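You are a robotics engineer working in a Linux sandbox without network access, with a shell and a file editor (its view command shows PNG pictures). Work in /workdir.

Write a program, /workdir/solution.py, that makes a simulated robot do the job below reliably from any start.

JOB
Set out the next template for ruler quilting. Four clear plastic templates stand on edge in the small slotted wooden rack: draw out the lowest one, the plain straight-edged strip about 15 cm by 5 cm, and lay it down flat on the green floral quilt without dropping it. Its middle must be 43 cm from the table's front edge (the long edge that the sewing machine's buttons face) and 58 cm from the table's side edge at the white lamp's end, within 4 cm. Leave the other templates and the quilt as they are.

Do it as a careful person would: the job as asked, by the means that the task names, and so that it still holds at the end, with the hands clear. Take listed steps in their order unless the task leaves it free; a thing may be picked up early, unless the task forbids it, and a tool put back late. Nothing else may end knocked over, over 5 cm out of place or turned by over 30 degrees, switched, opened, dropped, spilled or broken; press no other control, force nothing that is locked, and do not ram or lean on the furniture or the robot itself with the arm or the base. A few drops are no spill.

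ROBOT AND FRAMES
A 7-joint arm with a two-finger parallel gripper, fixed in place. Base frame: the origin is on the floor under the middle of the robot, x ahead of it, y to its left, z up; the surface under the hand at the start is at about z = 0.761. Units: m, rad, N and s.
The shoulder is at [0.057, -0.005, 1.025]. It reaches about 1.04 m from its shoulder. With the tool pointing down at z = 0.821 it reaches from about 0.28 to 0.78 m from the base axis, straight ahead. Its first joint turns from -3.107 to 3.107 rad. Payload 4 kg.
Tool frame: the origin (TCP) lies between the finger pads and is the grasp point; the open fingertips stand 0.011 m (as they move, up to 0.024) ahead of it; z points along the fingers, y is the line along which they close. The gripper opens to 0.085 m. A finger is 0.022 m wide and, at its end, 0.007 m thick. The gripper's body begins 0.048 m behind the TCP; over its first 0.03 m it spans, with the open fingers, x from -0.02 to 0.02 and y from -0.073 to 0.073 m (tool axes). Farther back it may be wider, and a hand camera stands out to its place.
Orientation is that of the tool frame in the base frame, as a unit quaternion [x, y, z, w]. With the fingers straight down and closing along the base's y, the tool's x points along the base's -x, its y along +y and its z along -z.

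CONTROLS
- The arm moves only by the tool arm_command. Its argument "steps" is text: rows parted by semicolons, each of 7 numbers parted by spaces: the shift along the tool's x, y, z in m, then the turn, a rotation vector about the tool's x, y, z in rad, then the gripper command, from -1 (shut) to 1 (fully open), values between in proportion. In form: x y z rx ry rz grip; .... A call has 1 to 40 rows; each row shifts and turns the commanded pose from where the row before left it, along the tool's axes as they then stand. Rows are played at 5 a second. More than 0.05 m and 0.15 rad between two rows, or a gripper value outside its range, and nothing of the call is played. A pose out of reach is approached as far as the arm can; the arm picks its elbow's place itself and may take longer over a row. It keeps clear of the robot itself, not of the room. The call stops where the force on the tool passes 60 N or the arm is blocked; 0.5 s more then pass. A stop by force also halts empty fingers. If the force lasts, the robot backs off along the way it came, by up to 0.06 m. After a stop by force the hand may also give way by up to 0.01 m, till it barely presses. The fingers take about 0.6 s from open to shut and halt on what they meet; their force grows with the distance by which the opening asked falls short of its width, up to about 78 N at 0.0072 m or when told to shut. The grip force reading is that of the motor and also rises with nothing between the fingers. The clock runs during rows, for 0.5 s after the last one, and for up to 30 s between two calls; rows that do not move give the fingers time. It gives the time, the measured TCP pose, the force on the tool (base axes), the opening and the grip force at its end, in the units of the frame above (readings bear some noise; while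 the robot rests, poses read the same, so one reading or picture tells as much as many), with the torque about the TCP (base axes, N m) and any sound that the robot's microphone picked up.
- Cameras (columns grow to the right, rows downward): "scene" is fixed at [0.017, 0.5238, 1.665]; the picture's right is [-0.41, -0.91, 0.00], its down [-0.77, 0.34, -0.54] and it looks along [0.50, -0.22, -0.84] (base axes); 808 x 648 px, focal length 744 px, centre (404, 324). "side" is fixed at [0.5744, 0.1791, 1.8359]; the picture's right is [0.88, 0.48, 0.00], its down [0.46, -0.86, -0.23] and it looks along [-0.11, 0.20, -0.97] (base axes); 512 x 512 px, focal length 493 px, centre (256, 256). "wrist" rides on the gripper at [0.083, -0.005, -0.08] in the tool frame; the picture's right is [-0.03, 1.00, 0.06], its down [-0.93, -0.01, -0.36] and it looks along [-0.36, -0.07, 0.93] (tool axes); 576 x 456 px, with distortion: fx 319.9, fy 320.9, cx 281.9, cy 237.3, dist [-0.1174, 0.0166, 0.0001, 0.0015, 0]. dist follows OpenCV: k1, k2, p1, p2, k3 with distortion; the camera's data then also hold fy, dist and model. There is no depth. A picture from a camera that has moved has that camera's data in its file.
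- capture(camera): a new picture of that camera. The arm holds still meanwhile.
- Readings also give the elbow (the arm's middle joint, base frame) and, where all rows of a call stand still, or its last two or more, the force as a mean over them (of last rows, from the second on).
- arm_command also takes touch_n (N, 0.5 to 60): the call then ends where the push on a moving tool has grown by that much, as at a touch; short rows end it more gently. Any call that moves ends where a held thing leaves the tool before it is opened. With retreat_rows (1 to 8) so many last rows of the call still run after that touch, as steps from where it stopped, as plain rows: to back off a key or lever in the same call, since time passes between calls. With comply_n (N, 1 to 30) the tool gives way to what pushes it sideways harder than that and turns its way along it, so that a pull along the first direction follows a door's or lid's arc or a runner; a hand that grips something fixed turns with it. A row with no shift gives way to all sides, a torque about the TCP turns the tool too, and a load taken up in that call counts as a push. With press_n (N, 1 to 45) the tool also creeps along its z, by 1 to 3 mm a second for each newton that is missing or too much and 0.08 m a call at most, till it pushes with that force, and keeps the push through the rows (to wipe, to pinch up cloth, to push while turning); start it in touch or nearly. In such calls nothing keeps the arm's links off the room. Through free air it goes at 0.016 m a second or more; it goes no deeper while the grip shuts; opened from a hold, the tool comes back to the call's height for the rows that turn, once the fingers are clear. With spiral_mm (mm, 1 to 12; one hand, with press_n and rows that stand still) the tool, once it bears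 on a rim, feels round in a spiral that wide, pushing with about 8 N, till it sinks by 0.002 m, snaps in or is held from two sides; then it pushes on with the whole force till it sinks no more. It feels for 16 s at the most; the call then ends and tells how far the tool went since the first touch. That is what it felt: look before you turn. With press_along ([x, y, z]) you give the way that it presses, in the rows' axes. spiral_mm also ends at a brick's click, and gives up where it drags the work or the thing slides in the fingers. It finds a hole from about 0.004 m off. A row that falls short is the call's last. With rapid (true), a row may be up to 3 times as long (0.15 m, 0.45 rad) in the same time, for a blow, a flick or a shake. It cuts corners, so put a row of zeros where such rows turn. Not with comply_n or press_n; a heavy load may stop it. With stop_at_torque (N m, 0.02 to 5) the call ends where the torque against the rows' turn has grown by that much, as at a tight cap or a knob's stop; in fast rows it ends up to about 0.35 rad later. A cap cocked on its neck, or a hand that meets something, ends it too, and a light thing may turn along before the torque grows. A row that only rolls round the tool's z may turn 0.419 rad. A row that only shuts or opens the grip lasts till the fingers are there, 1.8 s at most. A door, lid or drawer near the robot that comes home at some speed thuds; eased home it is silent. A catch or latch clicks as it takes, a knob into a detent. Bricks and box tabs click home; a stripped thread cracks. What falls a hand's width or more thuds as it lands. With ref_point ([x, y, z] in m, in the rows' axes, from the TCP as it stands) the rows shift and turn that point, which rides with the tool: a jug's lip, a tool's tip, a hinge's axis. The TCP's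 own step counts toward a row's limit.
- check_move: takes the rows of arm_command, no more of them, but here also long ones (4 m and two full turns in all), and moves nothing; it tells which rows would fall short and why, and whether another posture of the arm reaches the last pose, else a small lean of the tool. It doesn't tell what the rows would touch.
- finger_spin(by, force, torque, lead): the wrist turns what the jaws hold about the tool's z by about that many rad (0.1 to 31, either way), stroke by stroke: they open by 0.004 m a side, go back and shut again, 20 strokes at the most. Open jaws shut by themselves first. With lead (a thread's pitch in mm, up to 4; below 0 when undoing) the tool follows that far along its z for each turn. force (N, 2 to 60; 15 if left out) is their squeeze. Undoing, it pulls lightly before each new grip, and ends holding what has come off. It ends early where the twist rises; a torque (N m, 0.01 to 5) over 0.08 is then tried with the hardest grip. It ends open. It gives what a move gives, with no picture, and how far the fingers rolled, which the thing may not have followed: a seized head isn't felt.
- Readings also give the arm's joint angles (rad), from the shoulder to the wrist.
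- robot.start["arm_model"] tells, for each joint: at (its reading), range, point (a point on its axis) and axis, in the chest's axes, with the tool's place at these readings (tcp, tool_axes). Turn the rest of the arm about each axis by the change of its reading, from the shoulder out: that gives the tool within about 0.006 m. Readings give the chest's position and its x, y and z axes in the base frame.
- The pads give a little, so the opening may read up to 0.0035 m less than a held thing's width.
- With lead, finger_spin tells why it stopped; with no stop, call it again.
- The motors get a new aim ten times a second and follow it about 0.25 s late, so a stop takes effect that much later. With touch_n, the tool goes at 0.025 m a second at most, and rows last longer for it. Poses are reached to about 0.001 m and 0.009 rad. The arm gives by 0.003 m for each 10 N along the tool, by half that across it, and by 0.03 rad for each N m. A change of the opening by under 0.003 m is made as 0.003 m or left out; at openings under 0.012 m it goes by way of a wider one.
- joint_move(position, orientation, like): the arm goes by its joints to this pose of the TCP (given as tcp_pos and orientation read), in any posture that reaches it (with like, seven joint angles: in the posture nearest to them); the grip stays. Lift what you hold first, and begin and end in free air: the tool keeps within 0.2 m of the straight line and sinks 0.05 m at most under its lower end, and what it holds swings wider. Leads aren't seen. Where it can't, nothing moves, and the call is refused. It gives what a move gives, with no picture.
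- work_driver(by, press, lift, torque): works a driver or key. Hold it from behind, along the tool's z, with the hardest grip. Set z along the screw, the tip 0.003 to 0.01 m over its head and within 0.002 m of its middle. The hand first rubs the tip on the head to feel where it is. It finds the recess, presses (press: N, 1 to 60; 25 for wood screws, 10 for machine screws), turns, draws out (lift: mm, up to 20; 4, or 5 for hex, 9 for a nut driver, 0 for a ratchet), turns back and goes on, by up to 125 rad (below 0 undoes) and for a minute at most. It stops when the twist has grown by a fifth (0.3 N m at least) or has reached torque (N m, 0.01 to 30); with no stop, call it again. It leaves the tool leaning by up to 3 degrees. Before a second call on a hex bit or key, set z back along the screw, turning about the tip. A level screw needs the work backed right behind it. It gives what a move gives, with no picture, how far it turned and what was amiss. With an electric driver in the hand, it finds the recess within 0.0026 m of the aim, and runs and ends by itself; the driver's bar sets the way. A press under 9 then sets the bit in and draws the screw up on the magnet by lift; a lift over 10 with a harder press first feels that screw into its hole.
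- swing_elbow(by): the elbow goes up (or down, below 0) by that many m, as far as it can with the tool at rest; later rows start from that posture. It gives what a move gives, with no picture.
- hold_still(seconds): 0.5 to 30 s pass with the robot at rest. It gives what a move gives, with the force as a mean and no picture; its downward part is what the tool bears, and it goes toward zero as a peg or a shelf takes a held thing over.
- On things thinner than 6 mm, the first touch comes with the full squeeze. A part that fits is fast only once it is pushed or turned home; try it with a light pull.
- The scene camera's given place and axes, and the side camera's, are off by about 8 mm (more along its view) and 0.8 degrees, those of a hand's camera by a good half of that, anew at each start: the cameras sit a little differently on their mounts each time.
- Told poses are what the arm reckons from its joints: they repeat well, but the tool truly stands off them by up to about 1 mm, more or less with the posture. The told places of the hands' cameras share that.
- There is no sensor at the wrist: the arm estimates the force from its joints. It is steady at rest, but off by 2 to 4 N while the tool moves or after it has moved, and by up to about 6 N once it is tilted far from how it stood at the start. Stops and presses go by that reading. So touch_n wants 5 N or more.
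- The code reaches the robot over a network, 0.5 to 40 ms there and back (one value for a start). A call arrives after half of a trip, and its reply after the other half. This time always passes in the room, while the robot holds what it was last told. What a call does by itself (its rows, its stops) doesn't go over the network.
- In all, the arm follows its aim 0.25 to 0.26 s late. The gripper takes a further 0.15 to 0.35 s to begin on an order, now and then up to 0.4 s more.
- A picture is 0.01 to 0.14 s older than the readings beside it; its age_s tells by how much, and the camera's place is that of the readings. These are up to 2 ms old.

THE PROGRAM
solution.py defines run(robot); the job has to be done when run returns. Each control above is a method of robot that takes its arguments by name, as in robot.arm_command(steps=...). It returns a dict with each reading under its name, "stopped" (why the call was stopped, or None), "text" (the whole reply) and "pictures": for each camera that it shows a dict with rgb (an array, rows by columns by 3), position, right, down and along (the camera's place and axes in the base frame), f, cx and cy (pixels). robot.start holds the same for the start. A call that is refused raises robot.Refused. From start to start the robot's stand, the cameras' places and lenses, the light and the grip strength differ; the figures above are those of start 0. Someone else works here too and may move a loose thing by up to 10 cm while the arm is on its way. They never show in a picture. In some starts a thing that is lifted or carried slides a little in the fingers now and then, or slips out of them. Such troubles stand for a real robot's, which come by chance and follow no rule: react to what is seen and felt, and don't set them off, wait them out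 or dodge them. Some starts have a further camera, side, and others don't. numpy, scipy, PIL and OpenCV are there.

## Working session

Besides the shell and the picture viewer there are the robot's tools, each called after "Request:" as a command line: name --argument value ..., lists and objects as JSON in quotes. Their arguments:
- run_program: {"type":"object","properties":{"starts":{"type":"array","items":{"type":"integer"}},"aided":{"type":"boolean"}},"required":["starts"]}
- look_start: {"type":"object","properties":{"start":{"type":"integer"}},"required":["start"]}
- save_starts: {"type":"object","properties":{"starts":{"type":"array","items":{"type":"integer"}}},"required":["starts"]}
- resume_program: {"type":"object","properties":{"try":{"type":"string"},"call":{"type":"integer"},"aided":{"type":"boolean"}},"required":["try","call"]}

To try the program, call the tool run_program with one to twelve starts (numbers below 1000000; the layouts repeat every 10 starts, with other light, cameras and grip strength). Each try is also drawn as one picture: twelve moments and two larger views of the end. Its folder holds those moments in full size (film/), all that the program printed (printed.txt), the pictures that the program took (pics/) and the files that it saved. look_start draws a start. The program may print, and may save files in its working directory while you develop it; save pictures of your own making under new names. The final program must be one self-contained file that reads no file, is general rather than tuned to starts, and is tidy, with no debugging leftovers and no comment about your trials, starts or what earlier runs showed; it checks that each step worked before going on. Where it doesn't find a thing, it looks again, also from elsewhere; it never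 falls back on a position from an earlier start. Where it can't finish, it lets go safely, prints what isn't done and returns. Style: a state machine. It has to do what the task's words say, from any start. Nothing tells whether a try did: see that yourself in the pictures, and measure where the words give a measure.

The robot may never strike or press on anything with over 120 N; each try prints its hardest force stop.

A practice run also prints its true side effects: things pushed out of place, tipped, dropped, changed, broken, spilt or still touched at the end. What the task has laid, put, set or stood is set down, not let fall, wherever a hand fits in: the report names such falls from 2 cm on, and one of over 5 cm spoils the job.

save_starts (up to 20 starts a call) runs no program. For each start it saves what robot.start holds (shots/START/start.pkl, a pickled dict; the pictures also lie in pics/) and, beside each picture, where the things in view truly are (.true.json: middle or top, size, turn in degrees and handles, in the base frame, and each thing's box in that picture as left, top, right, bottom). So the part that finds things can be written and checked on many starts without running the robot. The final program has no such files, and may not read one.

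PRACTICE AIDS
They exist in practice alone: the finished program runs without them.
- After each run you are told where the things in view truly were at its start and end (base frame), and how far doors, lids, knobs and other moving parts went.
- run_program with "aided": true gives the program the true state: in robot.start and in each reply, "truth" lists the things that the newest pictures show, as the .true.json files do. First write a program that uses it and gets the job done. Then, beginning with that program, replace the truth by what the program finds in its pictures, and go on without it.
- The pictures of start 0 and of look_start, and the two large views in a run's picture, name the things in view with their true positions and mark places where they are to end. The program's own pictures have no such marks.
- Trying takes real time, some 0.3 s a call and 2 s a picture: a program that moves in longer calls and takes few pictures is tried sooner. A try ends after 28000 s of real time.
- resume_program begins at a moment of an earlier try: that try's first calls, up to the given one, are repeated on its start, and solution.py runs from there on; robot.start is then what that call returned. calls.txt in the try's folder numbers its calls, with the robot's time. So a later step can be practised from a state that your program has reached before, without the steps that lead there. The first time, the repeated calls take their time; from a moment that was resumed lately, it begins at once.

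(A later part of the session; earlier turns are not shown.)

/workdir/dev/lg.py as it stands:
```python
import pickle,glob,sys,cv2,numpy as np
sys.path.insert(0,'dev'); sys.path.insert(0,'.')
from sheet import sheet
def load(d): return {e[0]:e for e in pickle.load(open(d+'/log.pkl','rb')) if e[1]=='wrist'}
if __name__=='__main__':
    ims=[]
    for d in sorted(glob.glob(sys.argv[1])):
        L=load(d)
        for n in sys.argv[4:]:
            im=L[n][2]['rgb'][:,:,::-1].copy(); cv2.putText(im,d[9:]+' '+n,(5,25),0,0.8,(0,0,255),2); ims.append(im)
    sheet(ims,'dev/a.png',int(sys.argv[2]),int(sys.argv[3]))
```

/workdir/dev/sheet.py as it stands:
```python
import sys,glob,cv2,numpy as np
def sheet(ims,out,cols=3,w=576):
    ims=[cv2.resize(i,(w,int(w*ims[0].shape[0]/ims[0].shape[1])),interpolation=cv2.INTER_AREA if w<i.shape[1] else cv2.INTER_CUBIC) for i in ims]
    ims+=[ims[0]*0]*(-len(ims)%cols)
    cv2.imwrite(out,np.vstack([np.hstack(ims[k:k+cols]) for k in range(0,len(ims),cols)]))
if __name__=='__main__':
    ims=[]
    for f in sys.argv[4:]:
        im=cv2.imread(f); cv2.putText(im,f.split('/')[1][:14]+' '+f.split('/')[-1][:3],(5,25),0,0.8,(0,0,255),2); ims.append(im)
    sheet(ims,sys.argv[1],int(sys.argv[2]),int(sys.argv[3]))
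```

Request:
run_program --starts '[1040,2141,3242,4343,5444,6545,7646,8747,9848,10949,52006,73118]'

```text
start 1040: the program ran to its end; ended at 94 s after 69 calls; force stops 0; side effects: none; picture: runs/009_start1040/film.png
truly, at the start (base frame, m): straight template middle [0.292, 0.483, 0.794], turned -174.0 degrees; floral quilt middle [0.926, 0.461, 0.763], its own corners [[0.637, 0.182, 0.764], [1.205, 0.173, 0.764], [1.215, 0.74, 0.764], [0.647, 0.75, 0.764]], 100% lying open; square ruler middle [0.349, 0.21, 0.762], turned 21.0 degrees; arc template middle [0.288, 0.523, 0.806], turned 6.0 degrees; seam creaser middle [0.437, 0.446, 0.763], turned 117.0 degrees; wave template middle [0.284, 0.563, 0.813], turned 6.0 degrees; fabric marker middle [0.526, 0.212, 0.766], turned 14.0 degrees; template rack middle [0.286, 0.543, 0.774], turned 6.0 degrees; circle template middle [0.28, 0.602, 0.824], turned 6.0 degrees; marker cap middle [0.54, 0.158, 0.765], turned 14.0 degrees
truly, at the end (base frame, m): straight template middle [0.765, 0.279, 0.768], turned 155.0 degrees; floral quilt middle [0.926, 0.461, 0.763], its own corners [[0.637, 0.182, 0.764], [1.205, 0.173, 0.764], [1.215, 0.74, 0.764], [0.647, 0.75, 0.764]], 100% lying open; fabric marker middle [0.526, 0.212, 0.766], turned 14.0 degrees; marker cap middle [0.54, 0.158, 0.765], turned 14.0 degrees; tension dial middle [0.98, 0.43, 0.949], turned to 0.0 degrees (shut -40.0, open 40.0); start-stop button middle [0.974, 0.436, 0.881], slid to -0.0 (shut 0.0, open 0.003); presser foot lever middle [0.916, 0.514, 0.881], turned to -0.0 degrees (shut 0.0, open 50.0); needle bar middle [0.967, 0.474, 0.824], slid to -0.0 (shut -0.001, open 0.033); seam creaser middle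 [0.437, 0.446, 0.763], turned 117.0 degrees; square ruler middle [0.349, 0.21, 0.762], turned 21.0 degrees; ruler foot middle [0.966, 0.488, 0.819], slid to -0.0 (shut 0.0, open 0.011); curl template middle [0.97, 0.49, 0.768], turned 130.0 degrees
truly, parts that move: tension dial turns from -40 (shut) to 40 (open) degrees: 0 at the start, 0 to 0 on the way, 0 at the end; presser foot lever turns from 0 (shut) to 50 (open) degrees: -0 at the start, -0 to -0 on the way, -0 at the end; needle bar slides from -1 (shut) to 33 (open) mm: -0 at the start, -0 to -0 on the way, -0 at the end; ruler foot slides from 0 (shut) to 11 (open) mm: -0 at the start, -0 to -0 on the way, -0 at the end; start-stop button slides from 0 (shut) to 3 (open) mm: -0 at the start, -0 to -0 on the way, -0 at the end; speed control slides from -32 (shut) to 32 (open) mm: 0 at the start, 0 to 0 on the way, 0 at the end
Done: the template lies flat on the quilt, 42.0 cm from the front edge and 59.5 cm from the side edge.

start 2141: the program ran to its end; ended at 94 s after 71 calls; force stops 0; side effects: none; picture: runs/009_start2141/film.png
truly, at the start (base frame, m): straight template middle [0.409, 0.343, 0.799], turned 174.0 degrees; floral quilt middle [1.024, 0.19, 0.768], its own corners [[0.683, -0.023, 0.769], [1.237, -0.15, 0.769], [1.364, 0.403, 0.769], [0.811, 0.53, 0.769]], 100% lying open; arc template middle [0.413, 0.382, 0.811], turned -6.0 degrees; wave template middle [0.417, 0.422, 0.818], turned -6.0 degrees; template rack middle [0.415, 0.402, 0.779], turned -6.0 degrees; circle template middle [0.421, 0.462, 0.829], turned -6.0 degrees; square ruler middle [0.428, 0.003, 0.767], turned -39.0 degrees; fabric marker middle [0.581, 0.029, 0.771],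 turned 2.0 degrees; seam creaser middle [0.635, 0.296, 0.768], turned 41.0 degrees; marker cap middle [0.583, -0.027, 0.77], turned 2.0 degrees
truly, at the end (base frame, m): straight template middle [0.832, 0.045, 0.773], turned 139.0 degrees; floral quilt middle [1.024, 0.19, 0.768], its own corners [[0.683, -0.023, 0.769], [1.237, -0.15, 0.769], [1.364, 0.403, 0.769], [0.811, 0.53, 0.769]], 100% lying open; fabric marker middle [0.581, 0.029, 0.771], turned 2.0 degrees; marker cap middle [0.583, -0.027, 0.77], turned 2.0 degrees; seam creaser middle [0.635, 0.296, 0.768], turned 41.0 degrees; tension dial middle [1.07, 0.148, 0.954], turned to 0.0 degrees (shut -40.0, open 40.0); start-stop button middle [1.066, 0.156, 0.886], slid to -0.0 (shut 0.0, open 0.003); square ruler middle [0.428, 0.003, 0.767], turned -39.0 degrees; presser foot lever middle [1.025, 0.243, 0.886], turned to -0.0 degrees (shut 0.0, open 50.0); thread take-up middle [1.094, 0.146, 0.947], slid to -0.0 (shut -0.002, open 0.036); needle bar middle [1.067, 0.194, 0.829], slid to -0.0 (shut -0.001, open 0.033); ruler foot middle [1.068, 0.208, 0.824], slid to -0.0 (shut 0.0, open 0.011); curl template middle [1.073, 0.209, 0.773], turned 118.0 degrees; needle button middle [1.16, 0.143, 0.966], slid to -0.0 (shut 0.0, open 0.003)
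truly, parts that move: start-stop button slides from 0 (shut) to 3 (open) mm: -0 at the start, -0 to -0 on the way, -0 at the end; tension dial turns from -40 (shut) to 40 (open) degrees: 0 at the start, 0 to 0 on the way, 0 at the end; presser foot lever turns from 0 (shut) to 50 (open) degrees: -0 at the start, -0 to -0 on the way, -0 at the end; thread take-up slides from -2 (shut) to 36 (open) mm: -0 at the start, -0 to -0 on the way, -0 at the end; ruler foot slides from 0 (shut) to 11 (open) mm: -0 at the start, -0 to -0 on the way, -0 at the end; needle bar slides from -1 (shut) to 33 (open) mm: -0 at the start, -0 to -0 on the way, -0 at the end; needle button slides from 0 (shut) to 3 (open) mm: -0 at the start, -0 to -0 on the way, -0 at the end; daylight lamp button slides from 0 (shut) to 3 (open) mm: -0 at the start, -0 to -0 on the way, -0 at the end
Done: the template lies flat on the quilt, 42.6 cm from the front edge and 58.0 cm from the side edge.

start 3242: the program ran to its end; ended at 94 s after 69 calls; force stops 0; side effects: none; picture: runs/009_start3242/film.png
truly, at the start (base frame, m): straight template middle [0.377, 0.357, 0.797], turned 178.0 degrees; floral quilt middle [1.001, 0.245, 0.766], its own corners [[0.675, 0.01, 0.767], [1.236, -0.08, 0.767], [1.326, 0.48, 0.767], [0.766, 0.571, 0.767]], 100% lying open; arc template middle [0.378, 0.397, 0.809], turned -2.0 degrees; wave template middle [0.38, 0.437, 0.816], turned -2.0 degrees; circle template middle [0.381, 0.477, 0.827], turned -2.0 degrees; template rack middle [0.379, 0.417, 0.777], turned -2.0 degrees; seam creaser middle [0.601, 0.265, 0.766], turned 91.0 degrees; square ruler middle [0.417, 0.029, 0.765], turned 59.0 degrees
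truly, at the end (base frame, m): straight template middle [0.812, 0.087, 0.771], turned 140.0 degrees; floral quilt middle [1.001, 0.245, 0.766], its own corners [[0.675, 0.01, 0.767], [1.236, -0.08, 0.767], [1.326, 0.48, 0.767], [0.766, 0.571, 0.767]], 100% lying open; fabric marker middle [0.569, 0.055, 0.769], turned 6.0 degrees; marker cap middle [0.575, 0.0, 0.768], turned 6.0 degrees; seam creaser middle [0.601, 0.265, 0.766], turned 91.0 degrees; tension dial middle [1.049, 0.206, 0.952], turned to 0.0 degrees (shut -40.0, open 40.0); start-stop button middle [1.045, 0.214, 0.884], slid to -0.0 (shut 0.0, open 0.003); presser foot lever middle [0.999, 0.298, 0.884], turned to -0.0 degrees (shut 0.0, open 50.0); thread take-up middle [1.073, 0.206, 0.945], slid to -0.0 (shut -0.002, open 0.036); needle bar middle [1.043, 0.252, 0.827], slid to -0.0 (shut -0.001, open 0.033); ruler foot middle [1.044, 0.266, 0.822], slid to -0.0 (shut 0.0, open 0.011); square ruler middle [0.417, 0.029, 0.765], turned 59.0 degrees; curl template middle [1.048, 0.267, 0.771], turned 122.0 degrees; needle button middle [1.14, 0.207, 0.964], slid to -0.0 (shut 0.0, open 0.003)
truly, parts that move: tension dial turns from -40 (shut) to 40 (open) degrees: 0 at the start, 0 to 0 on the way, 0 at the end; start-stop button slides from 0 (shut) to 3 (open) mm: -0 at the start, -0 to -0 on the way, -0 at the end; presser foot lever turns from 0 (shut) to 50 (open) degrees: -0 at the start, -0 to -0 on the way, -0 at the end; thread take-up slides from -2 (shut) to 36 (open) mm: -0 at the start, -0 to -0 on the way, -0 at the end; needle bar slides from -1 (shut) to 33 (open) mm: -0 at the start, -0 to -0 on the way, -0 at the end; ruler foot slides from 0 (shut) to 11 (open) mm: -0 at the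 start, -0 to -0 on the way, -0 at the end; needle button slides from 0 (shut) to 3 (open) mm: -0 at the start, -0 to -0 on the way, -0 at the end; daylight lamp button slides from 0 (shut) to 3 (open) mm: -0 at the start, -0 to -0 on the way, -0 at the end
Done: the template lies flat on the quilt, 42.4 cm from the front edge and 58.0 cm from the side edge.

start 4343: the program ran to its end; ended at 94 s after 69 calls; force stops 0; side effects: none; picture: runs/009_start4343/film.png
truly, at the start (base frame, m): straight template middle [0.347, 0.44, 0.794], turned -177.0 degrees; floral quilt middle [0.979, 0.389, 0.764], its own corners [[0.677, 0.124, 0.765], [1.244, 0.087, 0.765], [1.28, 0.654, 0.765], [0.713, 0.691, 0.765]], 100% lying open; arc template middle [0.344, 0.48, 0.807], turned 3.0 degrees; seam creaser middle [0.567, 0.396, 0.764], turned 27.0 degrees; square ruler middle [0.404, 0.14, 0.763], turned 3.0 degrees; fabric marker middle [0.567, 0.159, 0.766], turned 11.0 degrees; wave template middle [0.342, 0.52, 0.813], turned 3.0 degrees; template rack middle [0.343, 0.5, 0.774], turned 3.0 degrees; circle template middle [0.34, 0.56, 0.824], turned 3.0 degrees; marker cap middle [0.579, 0.104, 0.766], turned 11.0 degrees
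truly, at the end (base frame, m): straight template middle [0.809, 0.216, 0.768], turned 150.0 degrees; floral quilt middle [0.979, 0.389, 0.764], its own corners [[0.677, 0.124, 0.765], [1.244, 0.087, 0.765], [1.28, 0.654, 0.765], [0.713, 0.691, 0.765]], 100% lying open; fabric marker middle [0.567, 0.159, 0.766], turned 11.0 degrees; marker cap middle [0.579, 0.104, 0.766], turned 11.0 degrees; seam creaser middle [0.567, 0.396, 0.764], turned 27.0 degrees; tension dial middle [1.031, 0.355, 0.949], turned to 0.0 degrees (shut -40.0, open 40.0); start-stop button middle [1.025, 0.362, 0.881], slid to -0.0 (shut 0.0, open 0.003); presser foot lever middle [0.971, 0.442, 0.882], turned to -0.0 degrees (shut 0.0, open 50.0); thread take-up middle [1.055, 0.357, 0.942], slid to -0.0 (shut -0.002, open 0.036); needle bar middle [1.02, 0.399, 0.825], slid to -0.0 (shut -0.001, open 0.033); square ruler middle [0.404, 0.14, 0.763], turned 3.0 degrees; ruler foot middle [1.02, 0.414, 0.82], slid to -0.0 (shut 0.0, open 0.011); curl template middle [1.024, 0.415, 0.768], turned 127.0 degrees; needle button middle [1.12, 0.364, 0.961], slid to -0.0 (shut 0.0, open 0.003)
truly, parts that move: tension dial turns from -40 (shut) to 40 (open) degrees: 0 at the start, 0 to 0 on the way, 0 at the end; start-stop button slides from 0 (shut) to 3 (open) mm: -0 at the start, -0 to -0 on the way, -0 at the end; presser foot lever turns from 0 (shut) to 50 (open) degrees: -0 at the start, -0 to -0 on the way, -0 at the end; thread take-up slides from -2 (shut) to 36 (open) mm: -0 at the start, -0 to -0 on the way, -0 at the end; needle bar slides from -1 (shut) to 33 (open) mm: -0 at the start, -0 to -0 on the way, -0 at the end; ruler foot slides from 0 (shut) to 11 (open) mm: -0 at the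 start, -0 to -0 on the way, -0 at the end; needle button slides from 0 (shut) to 3 (open) mm: -0 at the start, -0 to -0 on the way, -0 at the end; daylight lamp button slides from 0 (shut) to 3 (open) mm: -0 at the start, -0 to -0 on the way, -0 at the end
Done: the template lies flat on the quilt, 42.8 cm from the front edge and 58.0 cm from the side edge.

start 5444: the program ran to its end; ended at 91 s after 69 calls; force stops 0; side effects: none; picture: runs/009_start5444/film.png
truly, at the start (base frame, m): straight template middle [0.341, 0.384, 0.785], turned -179.0 degrees; floral quilt middle [0.97, 0.307, 0.755], its own corners [[0.658, 0.054, 0.756], [1.223, -0.005, 0.756], [1.282, 0.559, 0.756], [0.718, 0.619, 0.756]], 100% lying open; wave template middle [0.34, 0.464, 0.804], turned 1.0 degrees; circle template middle [0.339, 0.504, 0.815], turned 1.0 degrees; arc template middle [0.34, 0.424, 0.798], turned 1.0 degrees; template rack middle [0.34, 0.444, 0.765], turned 1.0 degrees; seam creaser middle [0.499, 0.322, 0.755], turned -97.0 degrees
truly, at the end (base frame, m): straight template middle [0.791, 0.137, 0.759], turned 145.0 degrees; floral quilt middle [0.97, 0.307, 0.755], its own corners [[0.658, 0.054, 0.756], [1.223, -0.005, 0.756], [1.282, 0.559, 0.756], [0.718, 0.619, 0.756]], 100% lying open; fabric marker middle [0.549, 0.093, 0.757], turned 9.0 degrees; marker cap middle [0.559, 0.039, 0.757], turned 9.0 degrees; tension dial middle [1.021, 0.27, 0.94], turned to 0.0 degrees (shut -40.0, open 40.0); start-stop button middle [1.016, 0.278, 0.872], slid to -0.0 (shut 0.0, open 0.003); seam creaser middle [0.499, 0.322, 0.755], turned -97.0 degrees; presser foot lever middle [0.965, 0.36, 0.872], turned to -0.0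 degrees (shut 0.0, open 50.0); needle bar middle [1.012, 0.315, 0.816], slid to -0.0 (shut -0.001, open 0.033); ruler foot middle [1.012, 0.33, 0.811], slid to -0.0 (shut 0.0, open 0.011); curl template middle [1.016, 0.331, 0.759], turned 125.0 degrees; square ruler middle [0.351, 0.02, 0.754], turned 3.0 degrees
truly, parts that move: tension dial turns from -40 (shut) to 40 (open) degrees: 0 at the start, 0 to 0 on the way, 0 at the end; start-stop button slides from 0 (shut) to 3 (open) mm: -0 at the start, -0 to -0 on the way, -0 at the end; presser foot lever turns from 0 (shut) to 50 (open) degrees: -0 at the start, -0 to -0 on the way, -0 at the end; needle bar slides from -1 (shut) to 33 (open) mm: -0 at the start, -0 to -0 on the way, -0 at the end; ruler foot slides from 0 (shut) to 11 (open) mm: -0 at the start, -0 to -0 on the way, -0 at the end; needle button slides from 0 (shut) to 3 (open) mm: -0 at the start, -0 to -0 on the way, -0 at the end; daylight lamp button slides from 0 (shut) to 3 (open) mm: -0 at the start, -0 to -0 on the way, -0 at the end
Done: the template lies flat on the quilt, 42.6 cm from the front edge and 58.0 cm from the side edge.

start 6545: the program ran to its end; ended at 92 s after 69 calls; force stops 0; side effects: none; picture: runs/009_start6545/film.png
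truly, at the start (base frame, m): straight template middle [0.373, 0.319, 0.788], turned 173.0 degrees; floral quilt middle [0.986, 0.16, 0.758], its own corners [[0.643, -0.049, 0.759], [1.196, -0.183, 0.759], [1.329, 0.369, 0.759], [0.777, 0.503, 0.759]], 100% lying open; square ruler middle [0.37, 0.025, 0.757], turned 29.0 degrees; fabric marker middle [0.541, 0.004, 0.76], turned 1.0 degrees; marker cap middle [0.543, -0.052, 0.76], turned 1.0 degrees; arc template middle [0.377, 0.359, 0.801], turned -7.0 degrees; seam creaser middle [0.585, 0.284, 0.758], turned 87.0 degrees; wave template middle [0.382, 0.399, 0.807], turned -7.0 degrees; template rack middle [0.38, 0.379, 0.768], turned -7.0 degrees; circle template middle [0.386, 0.438, 0.818], turned -7.0 degrees
truly, at the end (base frame, m): straight template middle [0.788, 0.017, 0.762], turned 136.0 degrees; floral quilt middle [0.986, 0.16, 0.758], its own corners [[0.643, -0.049, 0.759], [1.196, -0.183, 0.759], [1.329, 0.369, 0.759], [0.777, 0.503, 0.759]], 100% lying open; fabric marker middle [0.541, 0.004, 0.76], turned 1.0 degrees; marker cap middle [0.543, -0.052, 0.76], turned 1.0 degrees; tension dial middle [1.032, 0.117, 0.943], turned to 0.0 degrees (shut -40.0, open 40.0); start-stop button middle [1.028, 0.125, 0.875], slid to -0.0 (shut 0.0, open 0.003); presser foot lever middle [0.988, 0.213, 0.875], turned to -0.0 degrees (shut 0.0, open 50.0); seam creaser middle [0.585, 0.284, 0.758], turned 87.0 degrees; needle bar middle [1.029, 0.163, 0.819], slid to -0.0 (shut -0.001, open 0.033); square ruler middle [0.37, 0.025, 0.757], turned 29.0 degrees; ruler foot middle [1.031, 0.177, 0.814], slid to -0.0 (shut 0.0, open 0.011); curl template middle [1.035, 0.178, 0.762], turned 117.0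 degrees
truly, parts that move: tension dial turns from -40 (shut) to 40 (open) degrees: 0 at the start, 0 to 0 on the way, 0 at the end; presser foot lever turns from 0 (shut) to 50 (open) degrees: -0 at the start, -0 to -0 on the way, -0 at the end; ruler foot slides from 0 (shut) to 11 (open) mm: -0 at the start, -0 to -0 on the way, -0 at the end; start-stop button slides from 0 (shut) to 3 (open) mm: -0 at the start, -0 to -0 on the way, -0 at the end; thread take-up slides from -2 (shut) to 36 (open) mm: -0 at the start, -0 to -0 on the way, -0 at the end; needle bar slides from -1 (shut) to 33 (open) mm: -0 at the start, -0 to -0 on the way, -0 at the end; daylight lamp button slides from 0 (shut) to 3 (open) mm: -0 at the start, -0 to -0 on the way, -0 at the end
Done: the template lies flat on the quilt, 42.8 cm from the front edge and 58.0 cm from the side edge.

start 7646: the program ran to its end; ended at 92 s after 69 calls; force stops 0; side effects: none; picture: runs/009_start7646/film.png
truly, at the start (base frame, m): straight template middle [0.333, 0.455, 0.783], turned -174.0 degrees; floral quilt middle [0.967, 0.431, 0.753], its own corners [[0.677, 0.153, 0.754], [1.245, 0.141, 0.754], [1.257, 0.709, 0.754], [0.689, 0.721, 0.754]], 100% lying open; square ruler middle [0.408, 0.19, 0.752], turned 8.0 degrees; fabric marker middle [0.566, 0.183, 0.755], turned 14.0 degrees; arc template middle [0.329, 0.495, 0.796], turned 6.0 degrees; seam creaser middle [0.537, 0.389, 0.753], turned 92.0 degrees; marker cap middle [0.58, 0.129, 0.755], turned 14.0 degrees; wave template middle [0.325, 0.535, 0.802], turned 6.0 degrees; template rack middle [0.327, 0.515, 0.763], turned 6.0 degrees; circle template middle [0.321, 0.575, 0.813], turned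 6.0 degrees
truly, at the end (base frame, m): straight template middle [0.806, 0.251, 0.757], turned 153.0 degrees; floral quilt middle [0.967, 0.431, 0.753], its own corners [[0.677, 0.153, 0.754], [1.245, 0.141, 0.754], [1.257, 0.709, 0.754], [0.689, 0.721, 0.754]], 100% lying open; fabric marker middle [0.566, 0.183, 0.755], turned 14.0 degrees; marker cap middle [0.58, 0.129, 0.755], turned 14.0 degrees; seam creaser middle [0.537, 0.389, 0.753], turned 92.0 degrees; tension dial middle [1.021, 0.399, 0.938], turned to 0.0 degrees (shut -40.0, open 40.0); start-stop button middle [1.015, 0.406, 0.87], slid to -0.0 (shut 0.0, open 0.003); presser foot lever middle [0.957, 0.483, 0.871], turned to -0.0 degrees (shut 0.0, open 50.0); square ruler middle [0.408, 0.19, 0.752], turned 8.0 degrees; needle bar middle [1.008, 0.443, 0.814], slid to -0.0 (shut -0.001, open 0.033); ruler foot middle [1.007, 0.458, 0.809], slid to -0.0 (shut 0.0, open 0.011); curl template middle [1.011, 0.46, 0.757], turned 130.0 degrees
truly, parts that move: tension dial turns from -40 (shut) to 40 (open) degrees: 0 at the start, 0 to 0 on the way, 0 at the end; presser foot lever turns from 0 (shut) to 50 (open) degrees: -0 at the start, -0 to -0 on the way, -0 at the end; needle bar slides from -1 (shut) to 33 (open) mm: -0 at the start, -0 to -0 on the way, -0 at the end; ruler foot slides from 0 (shut) to 11 (open) mm: -0 at the start, -0 to -0 on the way, -0 at the end; start-stop button slides from 0 (shut) to 3 (open) mm: -0 at the start, -0 to -0 on the way, -0 at the end; daylight lamp button slides from 0 (shut) to 3 (open) mm: -0 at the start, -0 to -0 on the way, -0 at the end
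Done: the template lies flat on the quilt, 42.8 cm from the front edge and 58.2 cm from the side edge.

start 8747: the program ran to its end; ended at 92 s after 69 calls; force stops 0; side effects: none; picture: runs/009_start8747/film.png
truly, at the start (base frame, m): straight template middle [0.36, 0.344, 0.802], turned 175.0 degrees; floral quilt middle [0.978, 0.2, 0.771], its own corners [[0.641, -0.018, 0.772], [1.196, -0.137, 0.772], [1.315, 0.418, 0.772], [0.76, 0.537, 0.772]], 100% lying open; arc template middle [0.364, 0.383, 0.814], turned -5.0 degrees; wave template middle [0.367, 0.423, 0.821], turned -5.0 degrees; circle template middle [0.371, 0.463, 0.832], turned -5.0 degrees; template rack middle [0.366, 0.403, 0.782], turned -5.0 degrees; seam creaser middle [0.51, 0.336, 0.771], turned 99.0 degrees; square ruler middle [0.389, 0.028, 0.77], turned 50.0 degrees; fabric marker middle [0.537, 0.032, 0.774], turned 3.0 degrees
truly, at the end (base frame, m): straight template middle [0.781, 0.049, 0.776], turned 139.0 degrees; floral quilt middle [0.978, 0.2, 0.771], its own corners [[0.641, -0.018, 0.772], [1.196, -0.137, 0.772], [1.315, 0.418, 0.772], [0.76, 0.537, 0.772]], 100% lying open; fabric marker middle [0.537, 0.032, 0.774], turned 3.0 degrees; marker cap middle [0.541, -0.023, 0.773], turned 3.0 degrees; tension dial middle [1.025, 0.158, 0.957], turned to 0.0 degrees (shut -40.0, open 40.0); start-stop button middle [1.02, 0.166, 0.889], slid to -0.0 (shut 0.0, open 0.003); square ruler middle [0.389, 0.028, 0.77], turned 50.0 degrees; presser foot lever middle [0.979, 0.253, 0.889], turned to -0.0 degrees (shut 0.0, open 50.0); thread take-up middle [1.049, 0.157, 0.95], slid to -0.0 (shut -0.002, open 0.036); needle bar middle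 [1.021, 0.204, 0.832], slid to -0.0 (shut -0.001, open 0.033); ruler foot middle [1.022, 0.219, 0.828], slid to -0.0 (shut 0.0, open 0.011); seam creaser middle [0.51, 0.336, 0.771], turned 99.0 degrees; curl template middle [1.026, 0.22, 0.776], turned 119.0 degrees; needle button middle [1.115, 0.155, 0.969], slid to -0.0 (shut 0.0, open 0.003)
truly, parts that move: tension dial turns from -40 (shut) to 40 (open) degrees: 0 at the start, 0 to 0 on the way, 0 at the end; start-stop button slides from 0 (shut) to 3 (open) mm: -0 at the start, -0 to -0 on the way, -0 at the end; presser foot lever turns from 0 (shut) to 50 (open) degrees: -0 at the start, -0 to -0 on the way, -0 at the end; thread take-up slides from -2 (shut) to 36 (open) mm: -0 at the start, -0 to -0 on the way, -0 at the end; needle bar slides from -1 (shut) to 33 (open) mm: -0 at the start, -0 to -0 on the way, -0 at the end; ruler foot slides from 0 (shut) to 11 (open) mm: -0 at the start, -0 to -0 on the way, -0 at the end; needle button slides from 0 (shut) to 3 (open) mm: -0 at the start, -0 to -0 on the way, -0 at the end; daylight lamp button slides from 0 (shut) to 3 (open) mm: -0 at the start, -0 to -0 on the way, -0 at the end
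Done: the template lies flat on the quilt, 42.6 cm from the front edge and 57.8 cm from the side edge.

start 9848: the program ran to its end; ended at 91 s after 69 calls; force stops 0; side effects: none; picture: runs/009_start9848/film.png
truly, at the start (base frame, m): straight template middle [0.34, 0.378, 0.795], turned -180.0 degrees; floral quilt middle [0.968, 0.291, 0.764], its own corners [[0.652, 0.043, 0.765], [1.216, -0.025, 0.765], [1.284, 0.538, 0.765], [0.72, 0.607, 0.765]], 100% lying open; seam creaser middle [0.533, 0.31, 0.764], turned 123.0 degrees; fabric marker middle [0.544, 0.084, 0.767], turned 8.0 degrees; arc template middle [0.34, 0.418, 0.807], turned 0.0 degrees; square ruler middle [0.408, 0.062, 0.763], turned 32.0 degrees; wave template middle [0.34, 0.458, 0.814], turned 0.0 degrees; marker cap middle [0.553, 0.029, 0.766], turned 8.0 degrees; template rack middle [0.34, 0.438, 0.775], turned 0.0 degrees; circle template middle [0.34, 0.498, 0.825], turned 0.0 degrees
truly, at the end (base frame, m): straight template middle [0.787, 0.125, 0.769], turned 144.0 degrees; floral quilt middle [0.968, 0.291, 0.764], its own corners [[0.652, 0.043, 0.765], [1.216, -0.025, 0.765], [1.284, 0.538, 0.765], [0.72, 0.607, 0.765]], 100% lying open; fabric marker middle [0.544, 0.084, 0.767], turned 8.0 degrees; marker cap middle [0.553, 0.029, 0.766], turned 8.0 degrees; seam creaser middle [0.533, 0.31, 0.764], turned 123.0 degrees; tension dial middle [1.018, 0.253, 0.95], turned to 0.0 degrees (shut -40.0, open 40.0); start-stop button middle [1.013, 0.261, 0.882], slid to -0.0 (shut 0.0, open 0.003); square ruler middle [0.408, 0.062, 0.763], turned 32.0 degrees; presser foot lever middle [0.964, 0.344, 0.882], turned to -0.0 degrees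 (shut 0.0, open 50.0); needle bar middle [1.01, 0.299, 0.825], slid to -0.0 (shut -0.001, open 0.033); ruler foot middle [1.01, 0.313, 0.82], slid to -0.0 (shut 0.0, open 0.011); curl template middle [1.015, 0.315, 0.769], turned 124.0 degrees; needle button middle [1.108, 0.258, 0.962], slid to -0.0 (shut 0.0, open 0.003)
truly, parts that move: tension dial turns from -40 (shut) to 40 (open) degrees: 0 at the start, 0 to 0 on the way, 0 at the end; start-stop button slides from 0 (shut) to 3 (open) mm: -0 at the start, -0 to -0 on the way, -0 at the end; presser foot lever turns from 0 (shut) to 50 (open) degrees: -0 at the start, -0 to -0 on the way, -0 at the end; needle bar slides from -1 (shut) to 33 (open) mm: -0 at the start, -0 to -0 on the way, -0 at the end; ruler foot slides from 0 (shut) to 11 (open) mm: -0 at the start, -0 to -0 on the way, -0 at the end; needle button slides from 0 (shut) to 3 (open) mm: -0 at the start, -0 to -0 on the way, -0 at the end; daylight lamp button slides from 0 (shut) to 3 (open) mm: -0 at the start, -0 to -0 on the way, -0 at the end
Done: the template lies flat on the quilt, 42.6 cm from the front edge and 57.8 cm from the side edge.

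start 10949: the program ran to its end; ended at 91 s after 69 calls; force stops 0; side effects: none; picture: runs/009_start10949/film.png
truly, at the start (base frame, m): straight template middle [0.407, 0.317, 0.785], turned 177.0 degrees; floral quilt middle [1.03, 0.2, 0.755], its own corners [[0.702, -0.032, 0.756], [1.262, -0.128, 0.756], [1.358, 0.432, 0.756], [0.798, 0.528, 0.756]], 100% lying open; arc template middle [0.409, 0.357, 0.798], turned -3.0 degrees; wave template middle [0.411, 0.397, 0.804], turned -3.0 degrees; circle template middle [0.413, 0.437, 0.815], turned -3.0 degrees; template rack middle [0.41, 0.377, 0.765], turned -3.0 degrees; seam creaser middle [0.609, 0.214, 0.755], turned -101.0 degrees; square ruler middle [0.415, 0.031, 0.754], turned -15.0 degrees; fabric marker middle [0.597, 0.014, 0.757], turned 5.0 degrees
truly, at the end (base frame, m): straight template middle [0.842, 0.046, 0.759], turned 138.0 degrees; floral quilt middle [1.03, 0.2, 0.755], its own corners [[0.702, -0.032, 0.756], [1.262, -0.128, 0.756], [1.358, 0.432, 0.756], [0.798, 0.528, 0.756]], 100% lying open; fabric marker middle [0.597, 0.014, 0.757], turned 5.0 degrees; marker cap middle [0.603, -0.041, 0.757], turned 5.0 degrees; seam creaser middle [0.609, 0.214, 0.755], turned -101.0 degrees; tension dial middle [1.078, 0.16, 0.94], turned to 0.0 degrees (shut -40.0, open 40.0); start-stop button middle [1.074, 0.168, 0.872], slid to -0.0 (shut 0.0, open 0.003); presser foot lever middle [1.028, 0.253, 0.872], turned to -0.0 degrees (shut 0.0, open 50.0); thread take-up middle [1.102, 0.16, 0.933], slid to -0.0 (shut -0.002, open 0.036); needle bar middle [1.073, 0.206, 0.816], slid to -0.0 (shut -0.001, open 0.033); ruler foot middle [1.073, 0.22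, 0.811], slid to -0.0 (shut 0.0, open 0.011); square ruler middle [0.415, 0.031, 0.754], turned -15.0 degrees; curl template middle [1.078, 0.221, 0.759], turned 121.0 degrees; needle button middle [1.169, 0.16, 0.952], slid to -0.0 (shut 0.0, open 0.003)
truly, parts that move: tension dial turns from -40 (shut) to 40 (open) degrees: 0 at the start, 0 to 0 on the way, 0 at the end; start-stop button slides from 0 (shut) to 3 (open) mm: -0 at the start, -0 to -0 on the way, -0 at the end; presser foot lever turns from 0 (shut) to 50 (open) degrees: -0 at the start, -0 to -0 on the way, -0 at the end; thread take-up slides from -2 (shut) to 36 (open) mm: -0 at the start, -0 to -0 on the way, -0 at the end; needle bar slides from -1 (shut) to 33 (open) mm: -0 at the start, -0 to -0 on the way, -0 at the end; ruler foot slides from 0 (shut) to 11 (open) mm: -0 at the start, -0 to -0 on the way, -0 at the end; needle button slides from 0 (shut) to 3 (open) mm: -0 at the start, -0 to -0 on the way, -0 at the end; daylight lamp button slides from 0 (shut) to 3 (open) mm: -0 at the start, -0 to -0 on the way, -0 at the end
Done: the template lies flat on the quilt, 42.6 cm from the front edge and 58.4 cm from the side edge.

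start 52006: the program ran to its end; ended at 105 s after 69 calls; force stops 0; side effects: none; picture: runs/009_start52006/film.png
truly, at the start (base frame, m): straight template middle [0.333, 0.455, 0.783], turned -174.0 degrees; floral quilt middle [0.967, 0.431, 0.753], its own corners [[0.677, 0.153, 0.754], [1.245, 0.141, 0.754], [1.257, 0.709, 0.754], [0.689, 0.721, 0.754]], 100% lying open; marker cap middle [0.58, 0.129, 0.755], turned 14.0 degrees; fabric marker middle [0.566, 0.183, 0.755], turned 14.0 degrees; square ruler middle [0.408, 0.19, 0.752], turned 8.0 degrees
truly, at the end (base frame, m): straight template middle [0.806, 0.25, 0.757], turned 152.0 degrees; floral quilt middle [0.967, 0.431, 0.753], its own corners [[0.677, 0.153, 0.754], [1.245, 0.141, 0.754], [1.257, 0.709, 0.754], [0.689, 0.721, 0.754]], 100% lying open; fabric marker middle [0.566, 0.183, 0.755], turned 14.0 degrees; marker cap middle [0.58, 0.129, 0.755], turned 14.0 degrees; seam creaser middle [0.537, 0.389, 0.753], turned 92.0 degrees; tension dial middle [1.021, 0.399, 0.938], turned to 0.0 degrees (shut -40.0, open 40.0); start-stop button middle [1.015, 0.406, 0.87], slid to -0.0 (shut 0.0, open 0.003); presser foot lever middle [0.957, 0.483, 0.871], turned to -0.0 degrees (shut 0.0, open 50.0); square ruler middle [0.408, 0.19, 0.752], turned 8.0 degrees; needle bar middle [1.008, 0.443, 0.814], slid to -0.0 (shut -0.001, open 0.033); ruler foot middle [1.007, 0.458, 0.809], slid to -0.0 (shut 0.0, open 0.011); curl template middle [1.011, 0.46, 0.757], turned 130.0 degrees
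truly, parts that move: tension dial turns from -40 (shut) to 40 (open) degrees: 0 at the start, 0 to 0 on the way, 0 at the end; presser foot lever turns from 0 (shut) to 50 (open) degrees: -0 at the start, -0 to -0 on the way, -0 at the end; ruler foot slides from 0 (shut) to 11 (open) mm: -0 at the start, -0 to -0 on the way, -0 at the end; start-stop button slides from 0 (shut) to 3 (open) mm: -0 at the start, -0 to -0 on the way, -0 at the end; needle bar slides from -1 (shut) to 33 (open) mm: -0 at the start, -0 to -0 on the way, -0 at the end; needle button slides from 0 (shut) to 3 (open) mm: -0 at the start, -0 to -0 on the way, -0 at the end; daylight lamp button slides from 0 (shut) to 3 (open) mm: -0 at the start, -0 to -0 on the way, -0 at the end
Done: the template lies flat on the quilt, 42.8 cm from the front edge and 58.2 cm from the side edge.

start 73118: the program ran to its end; ended at 95 s after 69 calls; force stops 0; side effects: none; picture: runs/009_start73118/film.png
truly, at the start (base frame, m): straight template middle [0.34, 0.378, 0.795], turned -180.0 degrees; floral quilt middle [0.968, 0.291, 0.764], its own corners [[0.652, 0.043, 0.765], [1.216, -0.025, 0.765], [1.284, 0.538, 0.765], [0.72, 0.607, 0.765]], 100% lying open; marker cap middle [0.553, 0.029, 0.766], turned 8.0 degrees; square ruler middle [0.408, 0.062, 0.763], turned 32.0 degrees; fabric marker middle [0.544, 0.084, 0.767], turned 8.0 degrees
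truly, at the end (base frame, m): straight template middle [0.79, 0.129, 0.769], turned 145.0 degrees; floral quilt middle [0.968, 0.291, 0.764], its own corners [[0.652, 0.043, 0.765], [1.216, -0.025, 0.765], [1.284, 0.538, 0.765], [0.72, 0.607, 0.765]], 100% lying open; fabric marker middle [0.544, 0.084, 0.767], turned 8.0 degrees; marker cap middle [0.553, 0.029, 0.766], turned 8.0 degrees; seam creaser middle [0.533, 0.31, 0.764], turned 123.0 degrees; tension dial middle [1.018, 0.253, 0.95], turned to 0.0 degrees (shut -40.0, open 40.0); start-stop button middle [1.013, 0.261, 0.882], slid to -0.0 (shut 0.0, open 0.003); square ruler middle [0.408, 0.062, 0.763], turned 32.0 degrees; presser foot lever middle [0.964, 0.344, 0.882], turned to -0.0 degrees (shut 0.0, open 50.0); needle bar middle [1.01, 0.299, 0.825], slid to -0.0 (shut -0.001, open 0.033); ruler foot middle [1.01, 0.313, 0.82], slid to -0.0 (shut 0.0, open 0.011); curl template middle [1.015, 0.315, 0.769], turned 124.0 degrees
truly, parts that move: tension dial turns from -40 (shut) to 40 (open) degrees: 0 at the start, 0 to 0 on the way, 0 at the end; presser foot lever turns from 0 (shut) to 50 (open) degrees: -0 at the start, -0 to -0 on the way, -0 at the end; needle bar slides from -1 (shut) to 33 (open) mm: -0 at the start, -0 to -0 on the way, -0 at the end; ruler foot slides from 0 (shut) to 11 (open) mm: -0 at the start, -0 to -0 on the way, -0 at the end; start-stop button slides from 0 (shut) to 3 (open) mm: -0 at the start, -0 to -0 on the way, -0 at the end; speed control slides from -32 (shut) to 32 (open) mm: 0 at the start, 0 to 0 on the way, 0 at the end
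Done: the template lies flat on the quilt, 43.0 cm from the front edge and 58.0 cm from the side edge.
```

```bash
cd /workdir && python dev/h.py 'runs/009_*'; grep -H END runs/009_*/trace.txt; grep -n "False" runs/009_start2141/trace.txt; grep STATE runs/009_start52006/trace.txt; python dev/sheet.py dev/s.png 4 400 $(for d in runs/009_*; do ls $d/pics/*_wrist.png | tail -1; done)
```

```text
1040: e0.91 e0.83 cal 228 0.18 2.4 e0.96 e0.93 rim 0.20/0.02 res 0.34 42 goal [-0.8 -1.6 -0.6] top [ 0.3 -1.1  0.3] -0.2 [0.1, 0.4, 0.4] flat 0.78 
10949: e0.97 e0.91 cal 216 0.12 0.7 e0.99 e0.91 rim 0.15/0.02 res 0.13 30 goal [-1.7  0.9  0.1] top [-0.3 -0.7  0.5] 0.2 [0.8, 1.0, 1.0] flat 0.76 
2141: e0.77 e0.69 cal 196 0.14 3.6 e0.99 e0.77 rim 0.18/0.01 res 0.13 38 goal [ 4.2  2.  -0.5] top [-0.9  3.  -1. ] -0.2 [0.2, 0.2, -0.0] flat 0.84 
3242: e0.99 e0.84 cal 261 0.08 3.4 e1.00 e0.99 rim 0.20/0.02 res 0.12 42 goal [-0.8 -0.4  0.1] top [ 0.1 -0.8 -0. ] -0.3 [-0.3, -0.1, 0.2] flat 0.81 
4343: e1.00 e0.97 cal 228 0.06 0.6 e1.00 e0.96 rim 0.20/0.02 res 0.18 42 goal [-0.4 -1.  -0.1] top [ 0.  -0.4  0.2] -0.1 [0.6, 0.3, 0.6] flat 0.90 
52006: e1.00 e0.99 cal 199 0.08 1.7 e1.00 e0.98 rim 0.20/0.02 res 0.17 42 goal [ 0.1  0.7 -0.9] top [-0.1  0.3  0.3] -0.1 [0.5, 0.3, 0.3] flat 0.86 
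5444: e1.00 e0.96 cal 209 0.14 1.3 e1.00 e0.99 rim 0.19/0.01 res 0.18 42 goal [-1.  -0.1 -2. ] top [-0.1  0.2 -0.5] -0.0 [0.5, 0.7, 0.5] flat 0.85 
6545: e0.96 e0.94 cal 222 0.15 1.4 e0.96 e0.94 rim 0.19/0.03 res 0.15 40 goal [ 0.6 -0.2 -2.4] top [-0.3  1.  -0.2] 0.3 [0.5, 0.7, 0.5] flat 0.80 
73118: e1.00 e1.00 cal 198 0.16 0.9 e1.00 e0.96 rim 0.18/0.02 res 0.21 42 goal [ 0.8  0.3 -0.2] top [ 0.6 -0.2 -0.5] -0.3 [-0.5, -0.7, -0.7] flat 0.91 
7646: e0.99 e0.86 cal 196 0.08 0.9 e1.00 e1.00 rim 0.20/0.00 res 0.33 42 goal [ 0.6  0.4 -0. ] top [-0.3  0.6  0.5] -0.1 [0.8, 0.8, 0.8] flat 0.88 
8747: e1.00 e0.77 cal 213 0.16 1.0 e1.00 e0.91 rim 0.20/0.02 res 0.28 42 goal [-2.6 -2.2 -0. ] top [ 0.5 -2.1  0.8] 0.0 [-0.1, -0.1, -0.1] flat 0.86 
9848: e1.00 e0.99 cal 227 0.11 1.1 e0.94 e0.99 rim 0.19/0.02 res 0.13 40 goal [-0.2 -0.5 -0.3] top [ 0.3 -0.1 -0.3] -0.3 [0.4, -0.1, -0.1] flat 0.87 
runs/009_start1040/trace.txt:END {} [0.7651 0.2804 0.7644]
runs/009_start10949/trace.txt:END {} [0.8431 0.048  0.7571]
runs/009_start2141/trace.txt:END {} [0.8342 0.0499 0.7695]
runs/009_start3242/trace.txt:END {} [0.8161 0.0901 0.7681]
runs/009_start4343/trace.txt:END {} [0.8104 0.2165 0.7658]
runs/009_start52006/trace.txt:END {} [0.8066 0.2531 0.7541]
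runs/009_start5444/trace.txt:END {} [0.7943 0.1421 0.755 ]
runs/009_start6545/trace.txt:END {} [0.7915 0.0199 0.7576]
runs/009_start73118/trace.txt:END {} [0.7915 0.1293 0.7658]
runs/009_start7646/trace.txt:END {} [0.8071 0.2527 0.755 ]
runs/009_start8747/trace.txt:END {} [0.7843 0.0529 0.773 ]
runs/009_start9848/trace.txt:END {} [0.7905 0.1285 0.7657]
33:  MV 63.1 [0.408 0.343 0.827] err 0.0016 0.000 False [0.3, -0.2, 0.6] 0.0184 [0.5, 0.7, -0.5, 1.6, 0.4, 0.9, 1.9]
42:  MV 82.8 [0.821 0.035 0.795] err 0.0146 0.000 False [-0.3, 0.7, 2.0] 0.006 [-0.5, 1.3, -0.9, 1.1, 0.1, 0.6, 2.7]
STATE find_table 0 0.0
STATE measure_quilt 0 33.7
STATE find_rack 0 45.7
STATE note_way 0 45.7
STATE find_strip 0 54.5
STATE pinch 0 63.5
STATE draw 0 78.6
STATE lay 0 83.3
STATE check 0 100.5
```

View /workdir/dev/s.png

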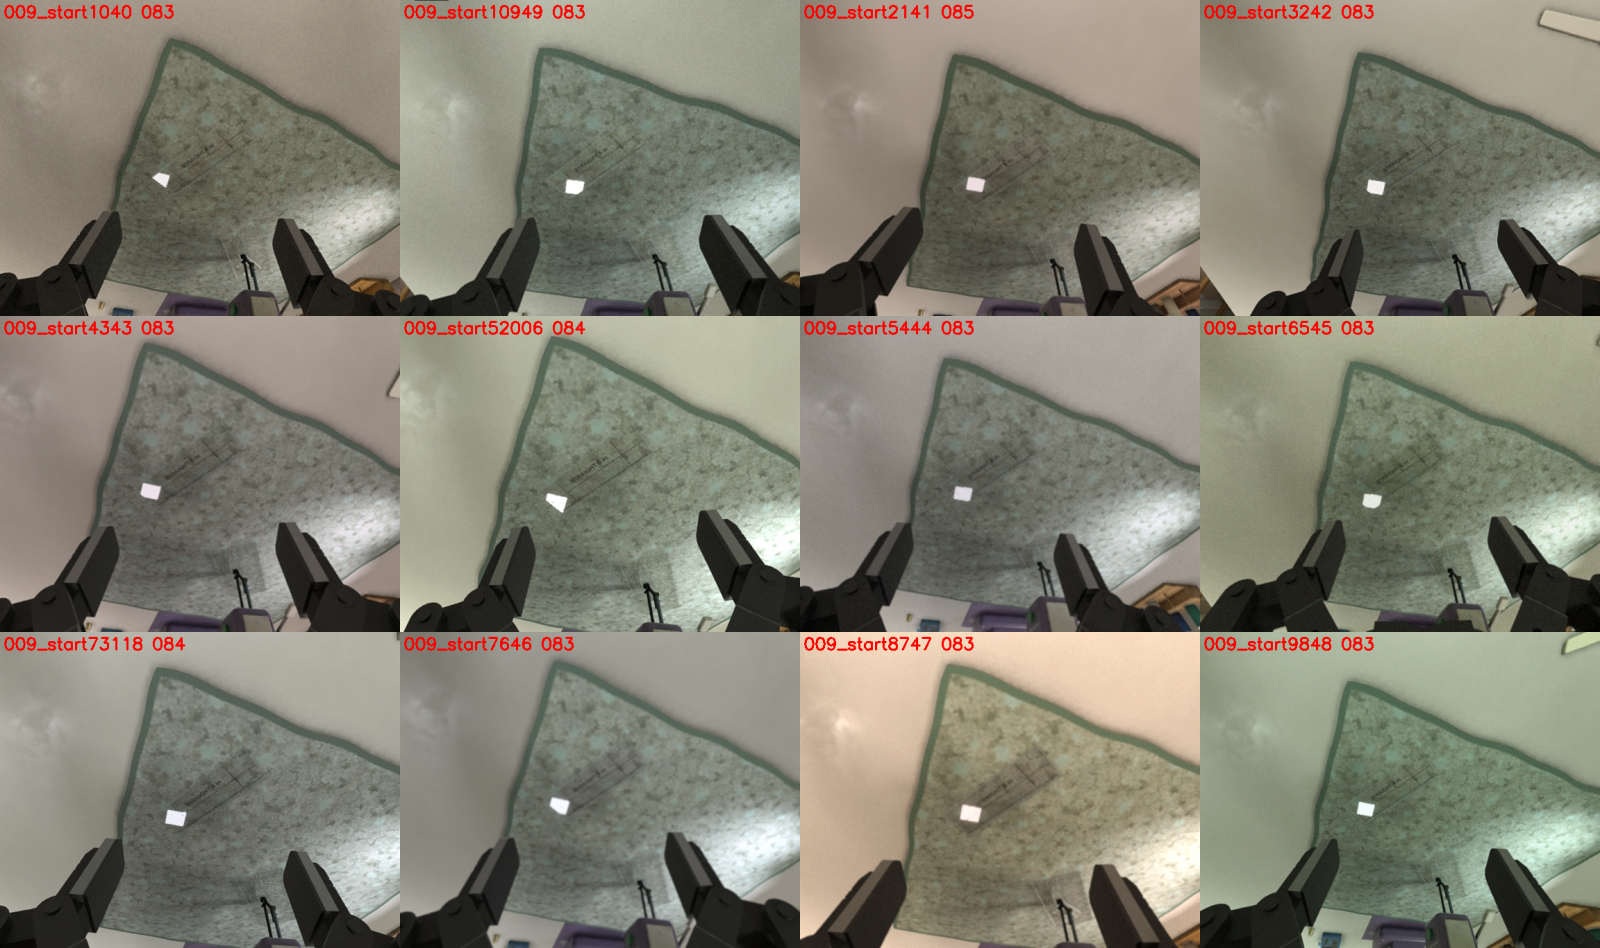

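```bash
cd /workdir && cat > /tmp/c.py <<'EOF'
import pickle,glob,numpy as np
np.set_printoptions(precision=1,suppress=True,linewidth=200)
A=[]
for f in sorted(glob.glob('runs/*/log2.pkl')):
    c=pickle.load(open(f,'rb'))['corr']; a=np.r_[c[:3]*1000,np.degrees(c[3:])*10]; A.append(a); print(f[5:20],a,end=' | ' if len(A)%2 else '\n')
print(np.sqrt((np.array(A)**2).mean(0)))
EOF
python /tmp/c.py; sed -n 1,12p runs/009_start52006/trace.txt | cut -c1-170; head -8 runs/009_start52006/calls.txt | cut -c1-200; head -5 runs/009_start7646/calls.txt | cut -c1-200; nproc
```

```text
005_start20/log [-6.2  1.4  0.3 -3.5  2.9 -0.5] | 005_start21/log [ 0.1  0.4  3.6 -0.5  1.1  0.1]
005_start22/log [ 0.1 -5.1 -0.3 -0.5  1.5 -0.4] | 005_start23/log [-2.  -1.9 -0.1  1.2  0.7  2.2]
005_start24/log [-2.8  1.  -0.7  1.6 -2.6 -1.5] | 005_start25/log [-1.7 -1.5  5.6  0.5  1.   3.9]
008_start30/log [ 1.8 -2.1  5.9  1.4 -1.9 -1.8] | 008_start31/log [ 1.9 -3.8 -4.3  0.2  2.3 -8. ]
008_start32/log [  1.8  -7.8 -14.   -3.6  -5.    3.3] | 008_start34/log [-1.1  5.2 -8.2  0.3  0.2  2.6]
008_start35/log [-0.1 -2.8  0.5  2.7  2.4  3.4] | 008_start39/log [ 1.2 -5.2 -6.  -3.1  3.9  0. ]
009_start1040/l [ -1.4  -3.  -12.2   2.7   1.1   3.2] | 009_start10949/ [ 3.4 -2.2 -0.5  0.6  1.1  1.8]
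009_start2141/l [ 3.4  0.9 18.1 -8.8  4.7  2.1] | 009_start3242/l [ -4.2  -1.1 -17.3   2.1  -0.8   3.8]
009_start4343/l [ 1.2  2.9 -1.3  1.3  0.1  2.1] | 009_start52006/ [-3.1  1.7 -8.4 -0.1 -0.8 -2. ]
009_start5444/l [-0.6 -4.6 -6.8 -5.3 -1.9  1.2] | 009_start6545/l [-0.7  3.1 -7.3 -1.7  3.1 -0.3]
009_start73118/ [ 0.6 -2.8 -4.4 -1.8  0.2  0.1] | 009_start7646/l [-0.1 -1.4 -4.4 -2.4 -0.4 -3.2]
009_start8747/l [ 2.   0.2  5.   1.2 -2.1 -0.4] | 009_start9848/l [-3.4 -1.1  0.6 -2.7 -5.5  5.4]
[2.4 3.2 7.7 2.8 2.5 2.9]
STATE find_table 0 0.0
  MV 16.8 [0.249 0.305 1.095] err 0.0002 0.004 True [0.6, 1.6, 2.2] 0.0851 [0.3, 0.5, -1.1, 1.4, 0.3, 1.8, 2.7]
  MV 20.0 [0.363 0.153 1.095] err 0.0014 0.009 True [0.3, 0.7, 1.4] 0.0851 [-0.2, 0.4, -1.0, 1.4, 0.3, 1.7, 2.8]
  MV 23.2 [ 0.392 -0.036  1.095] err 0.0008 0.008 True [0.0, 1.5, 0.5] 0.0851 [-0.7, 0.3, -0.9, 1.4, 0.2, 1.7, 3.0]
  MV 26.4 [ 0.329 -0.215  1.095] err 0.0014 0.004 True [0.4, 1.1, 1.6] 0.0851 [-1.2, 0.4, -0.8, 1.4, 0.2, 1.7, 3.1]
  FN rough_table_corner (array([ 0.2715, -0.2244,  0.761 ]), 5.5)
  MV 29.5 [ 0.452 -0.156  1.025] err 0.0007 0.003 True [-0.8, 1.1, 2.3] 0.0851 [-1.0, 0.4, -0.9, 1.6, 0.2, 1.3, 2.9]
  MV 32.7 [ 0.647 -0.131  1.041] err 0.0012 0.008 True [-0.4, 1.0, 1.2] 0.0851 [-0.6, 0.7, -0.8, 1.1, 0.4, 1.3, 2.8]
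  FN fit_table_corner (array([ 0.2757, -0.2268,  0.761 ]), 5.9)
STATE measure_quilt 0 33.7
  MV 37.3 [0.734 0.202 0.924] err 0.0016 0.004 True [-1.7, -0.6, -1.2] 0.0851 [-0.3, 1.0, -0.8, 1.2, 0.0, 0.8, 2.1]
  MV 41.1 [0.695 0.27  0.952] err 0.0008 0.003 True [1.1, 0.1, 2.0] 0.0851 [0.2, 0.9, -0.6, 0.9, 0.5, 1.2, 2.2]
1 15.9 s joint_move
2 16.8 s arm_command
3 17.9 s hold_still
4 17.9 s capture
5 20.0 s arm_command
6 21.0 s hold_still
7 21.0 s capture
8 23.2 s arm_command
1 2.9 s joint_move
2 3.8 s arm_command
3 4.8 s hold_still
4 4.8 s capture
5 6.9 s arm_command
2
```

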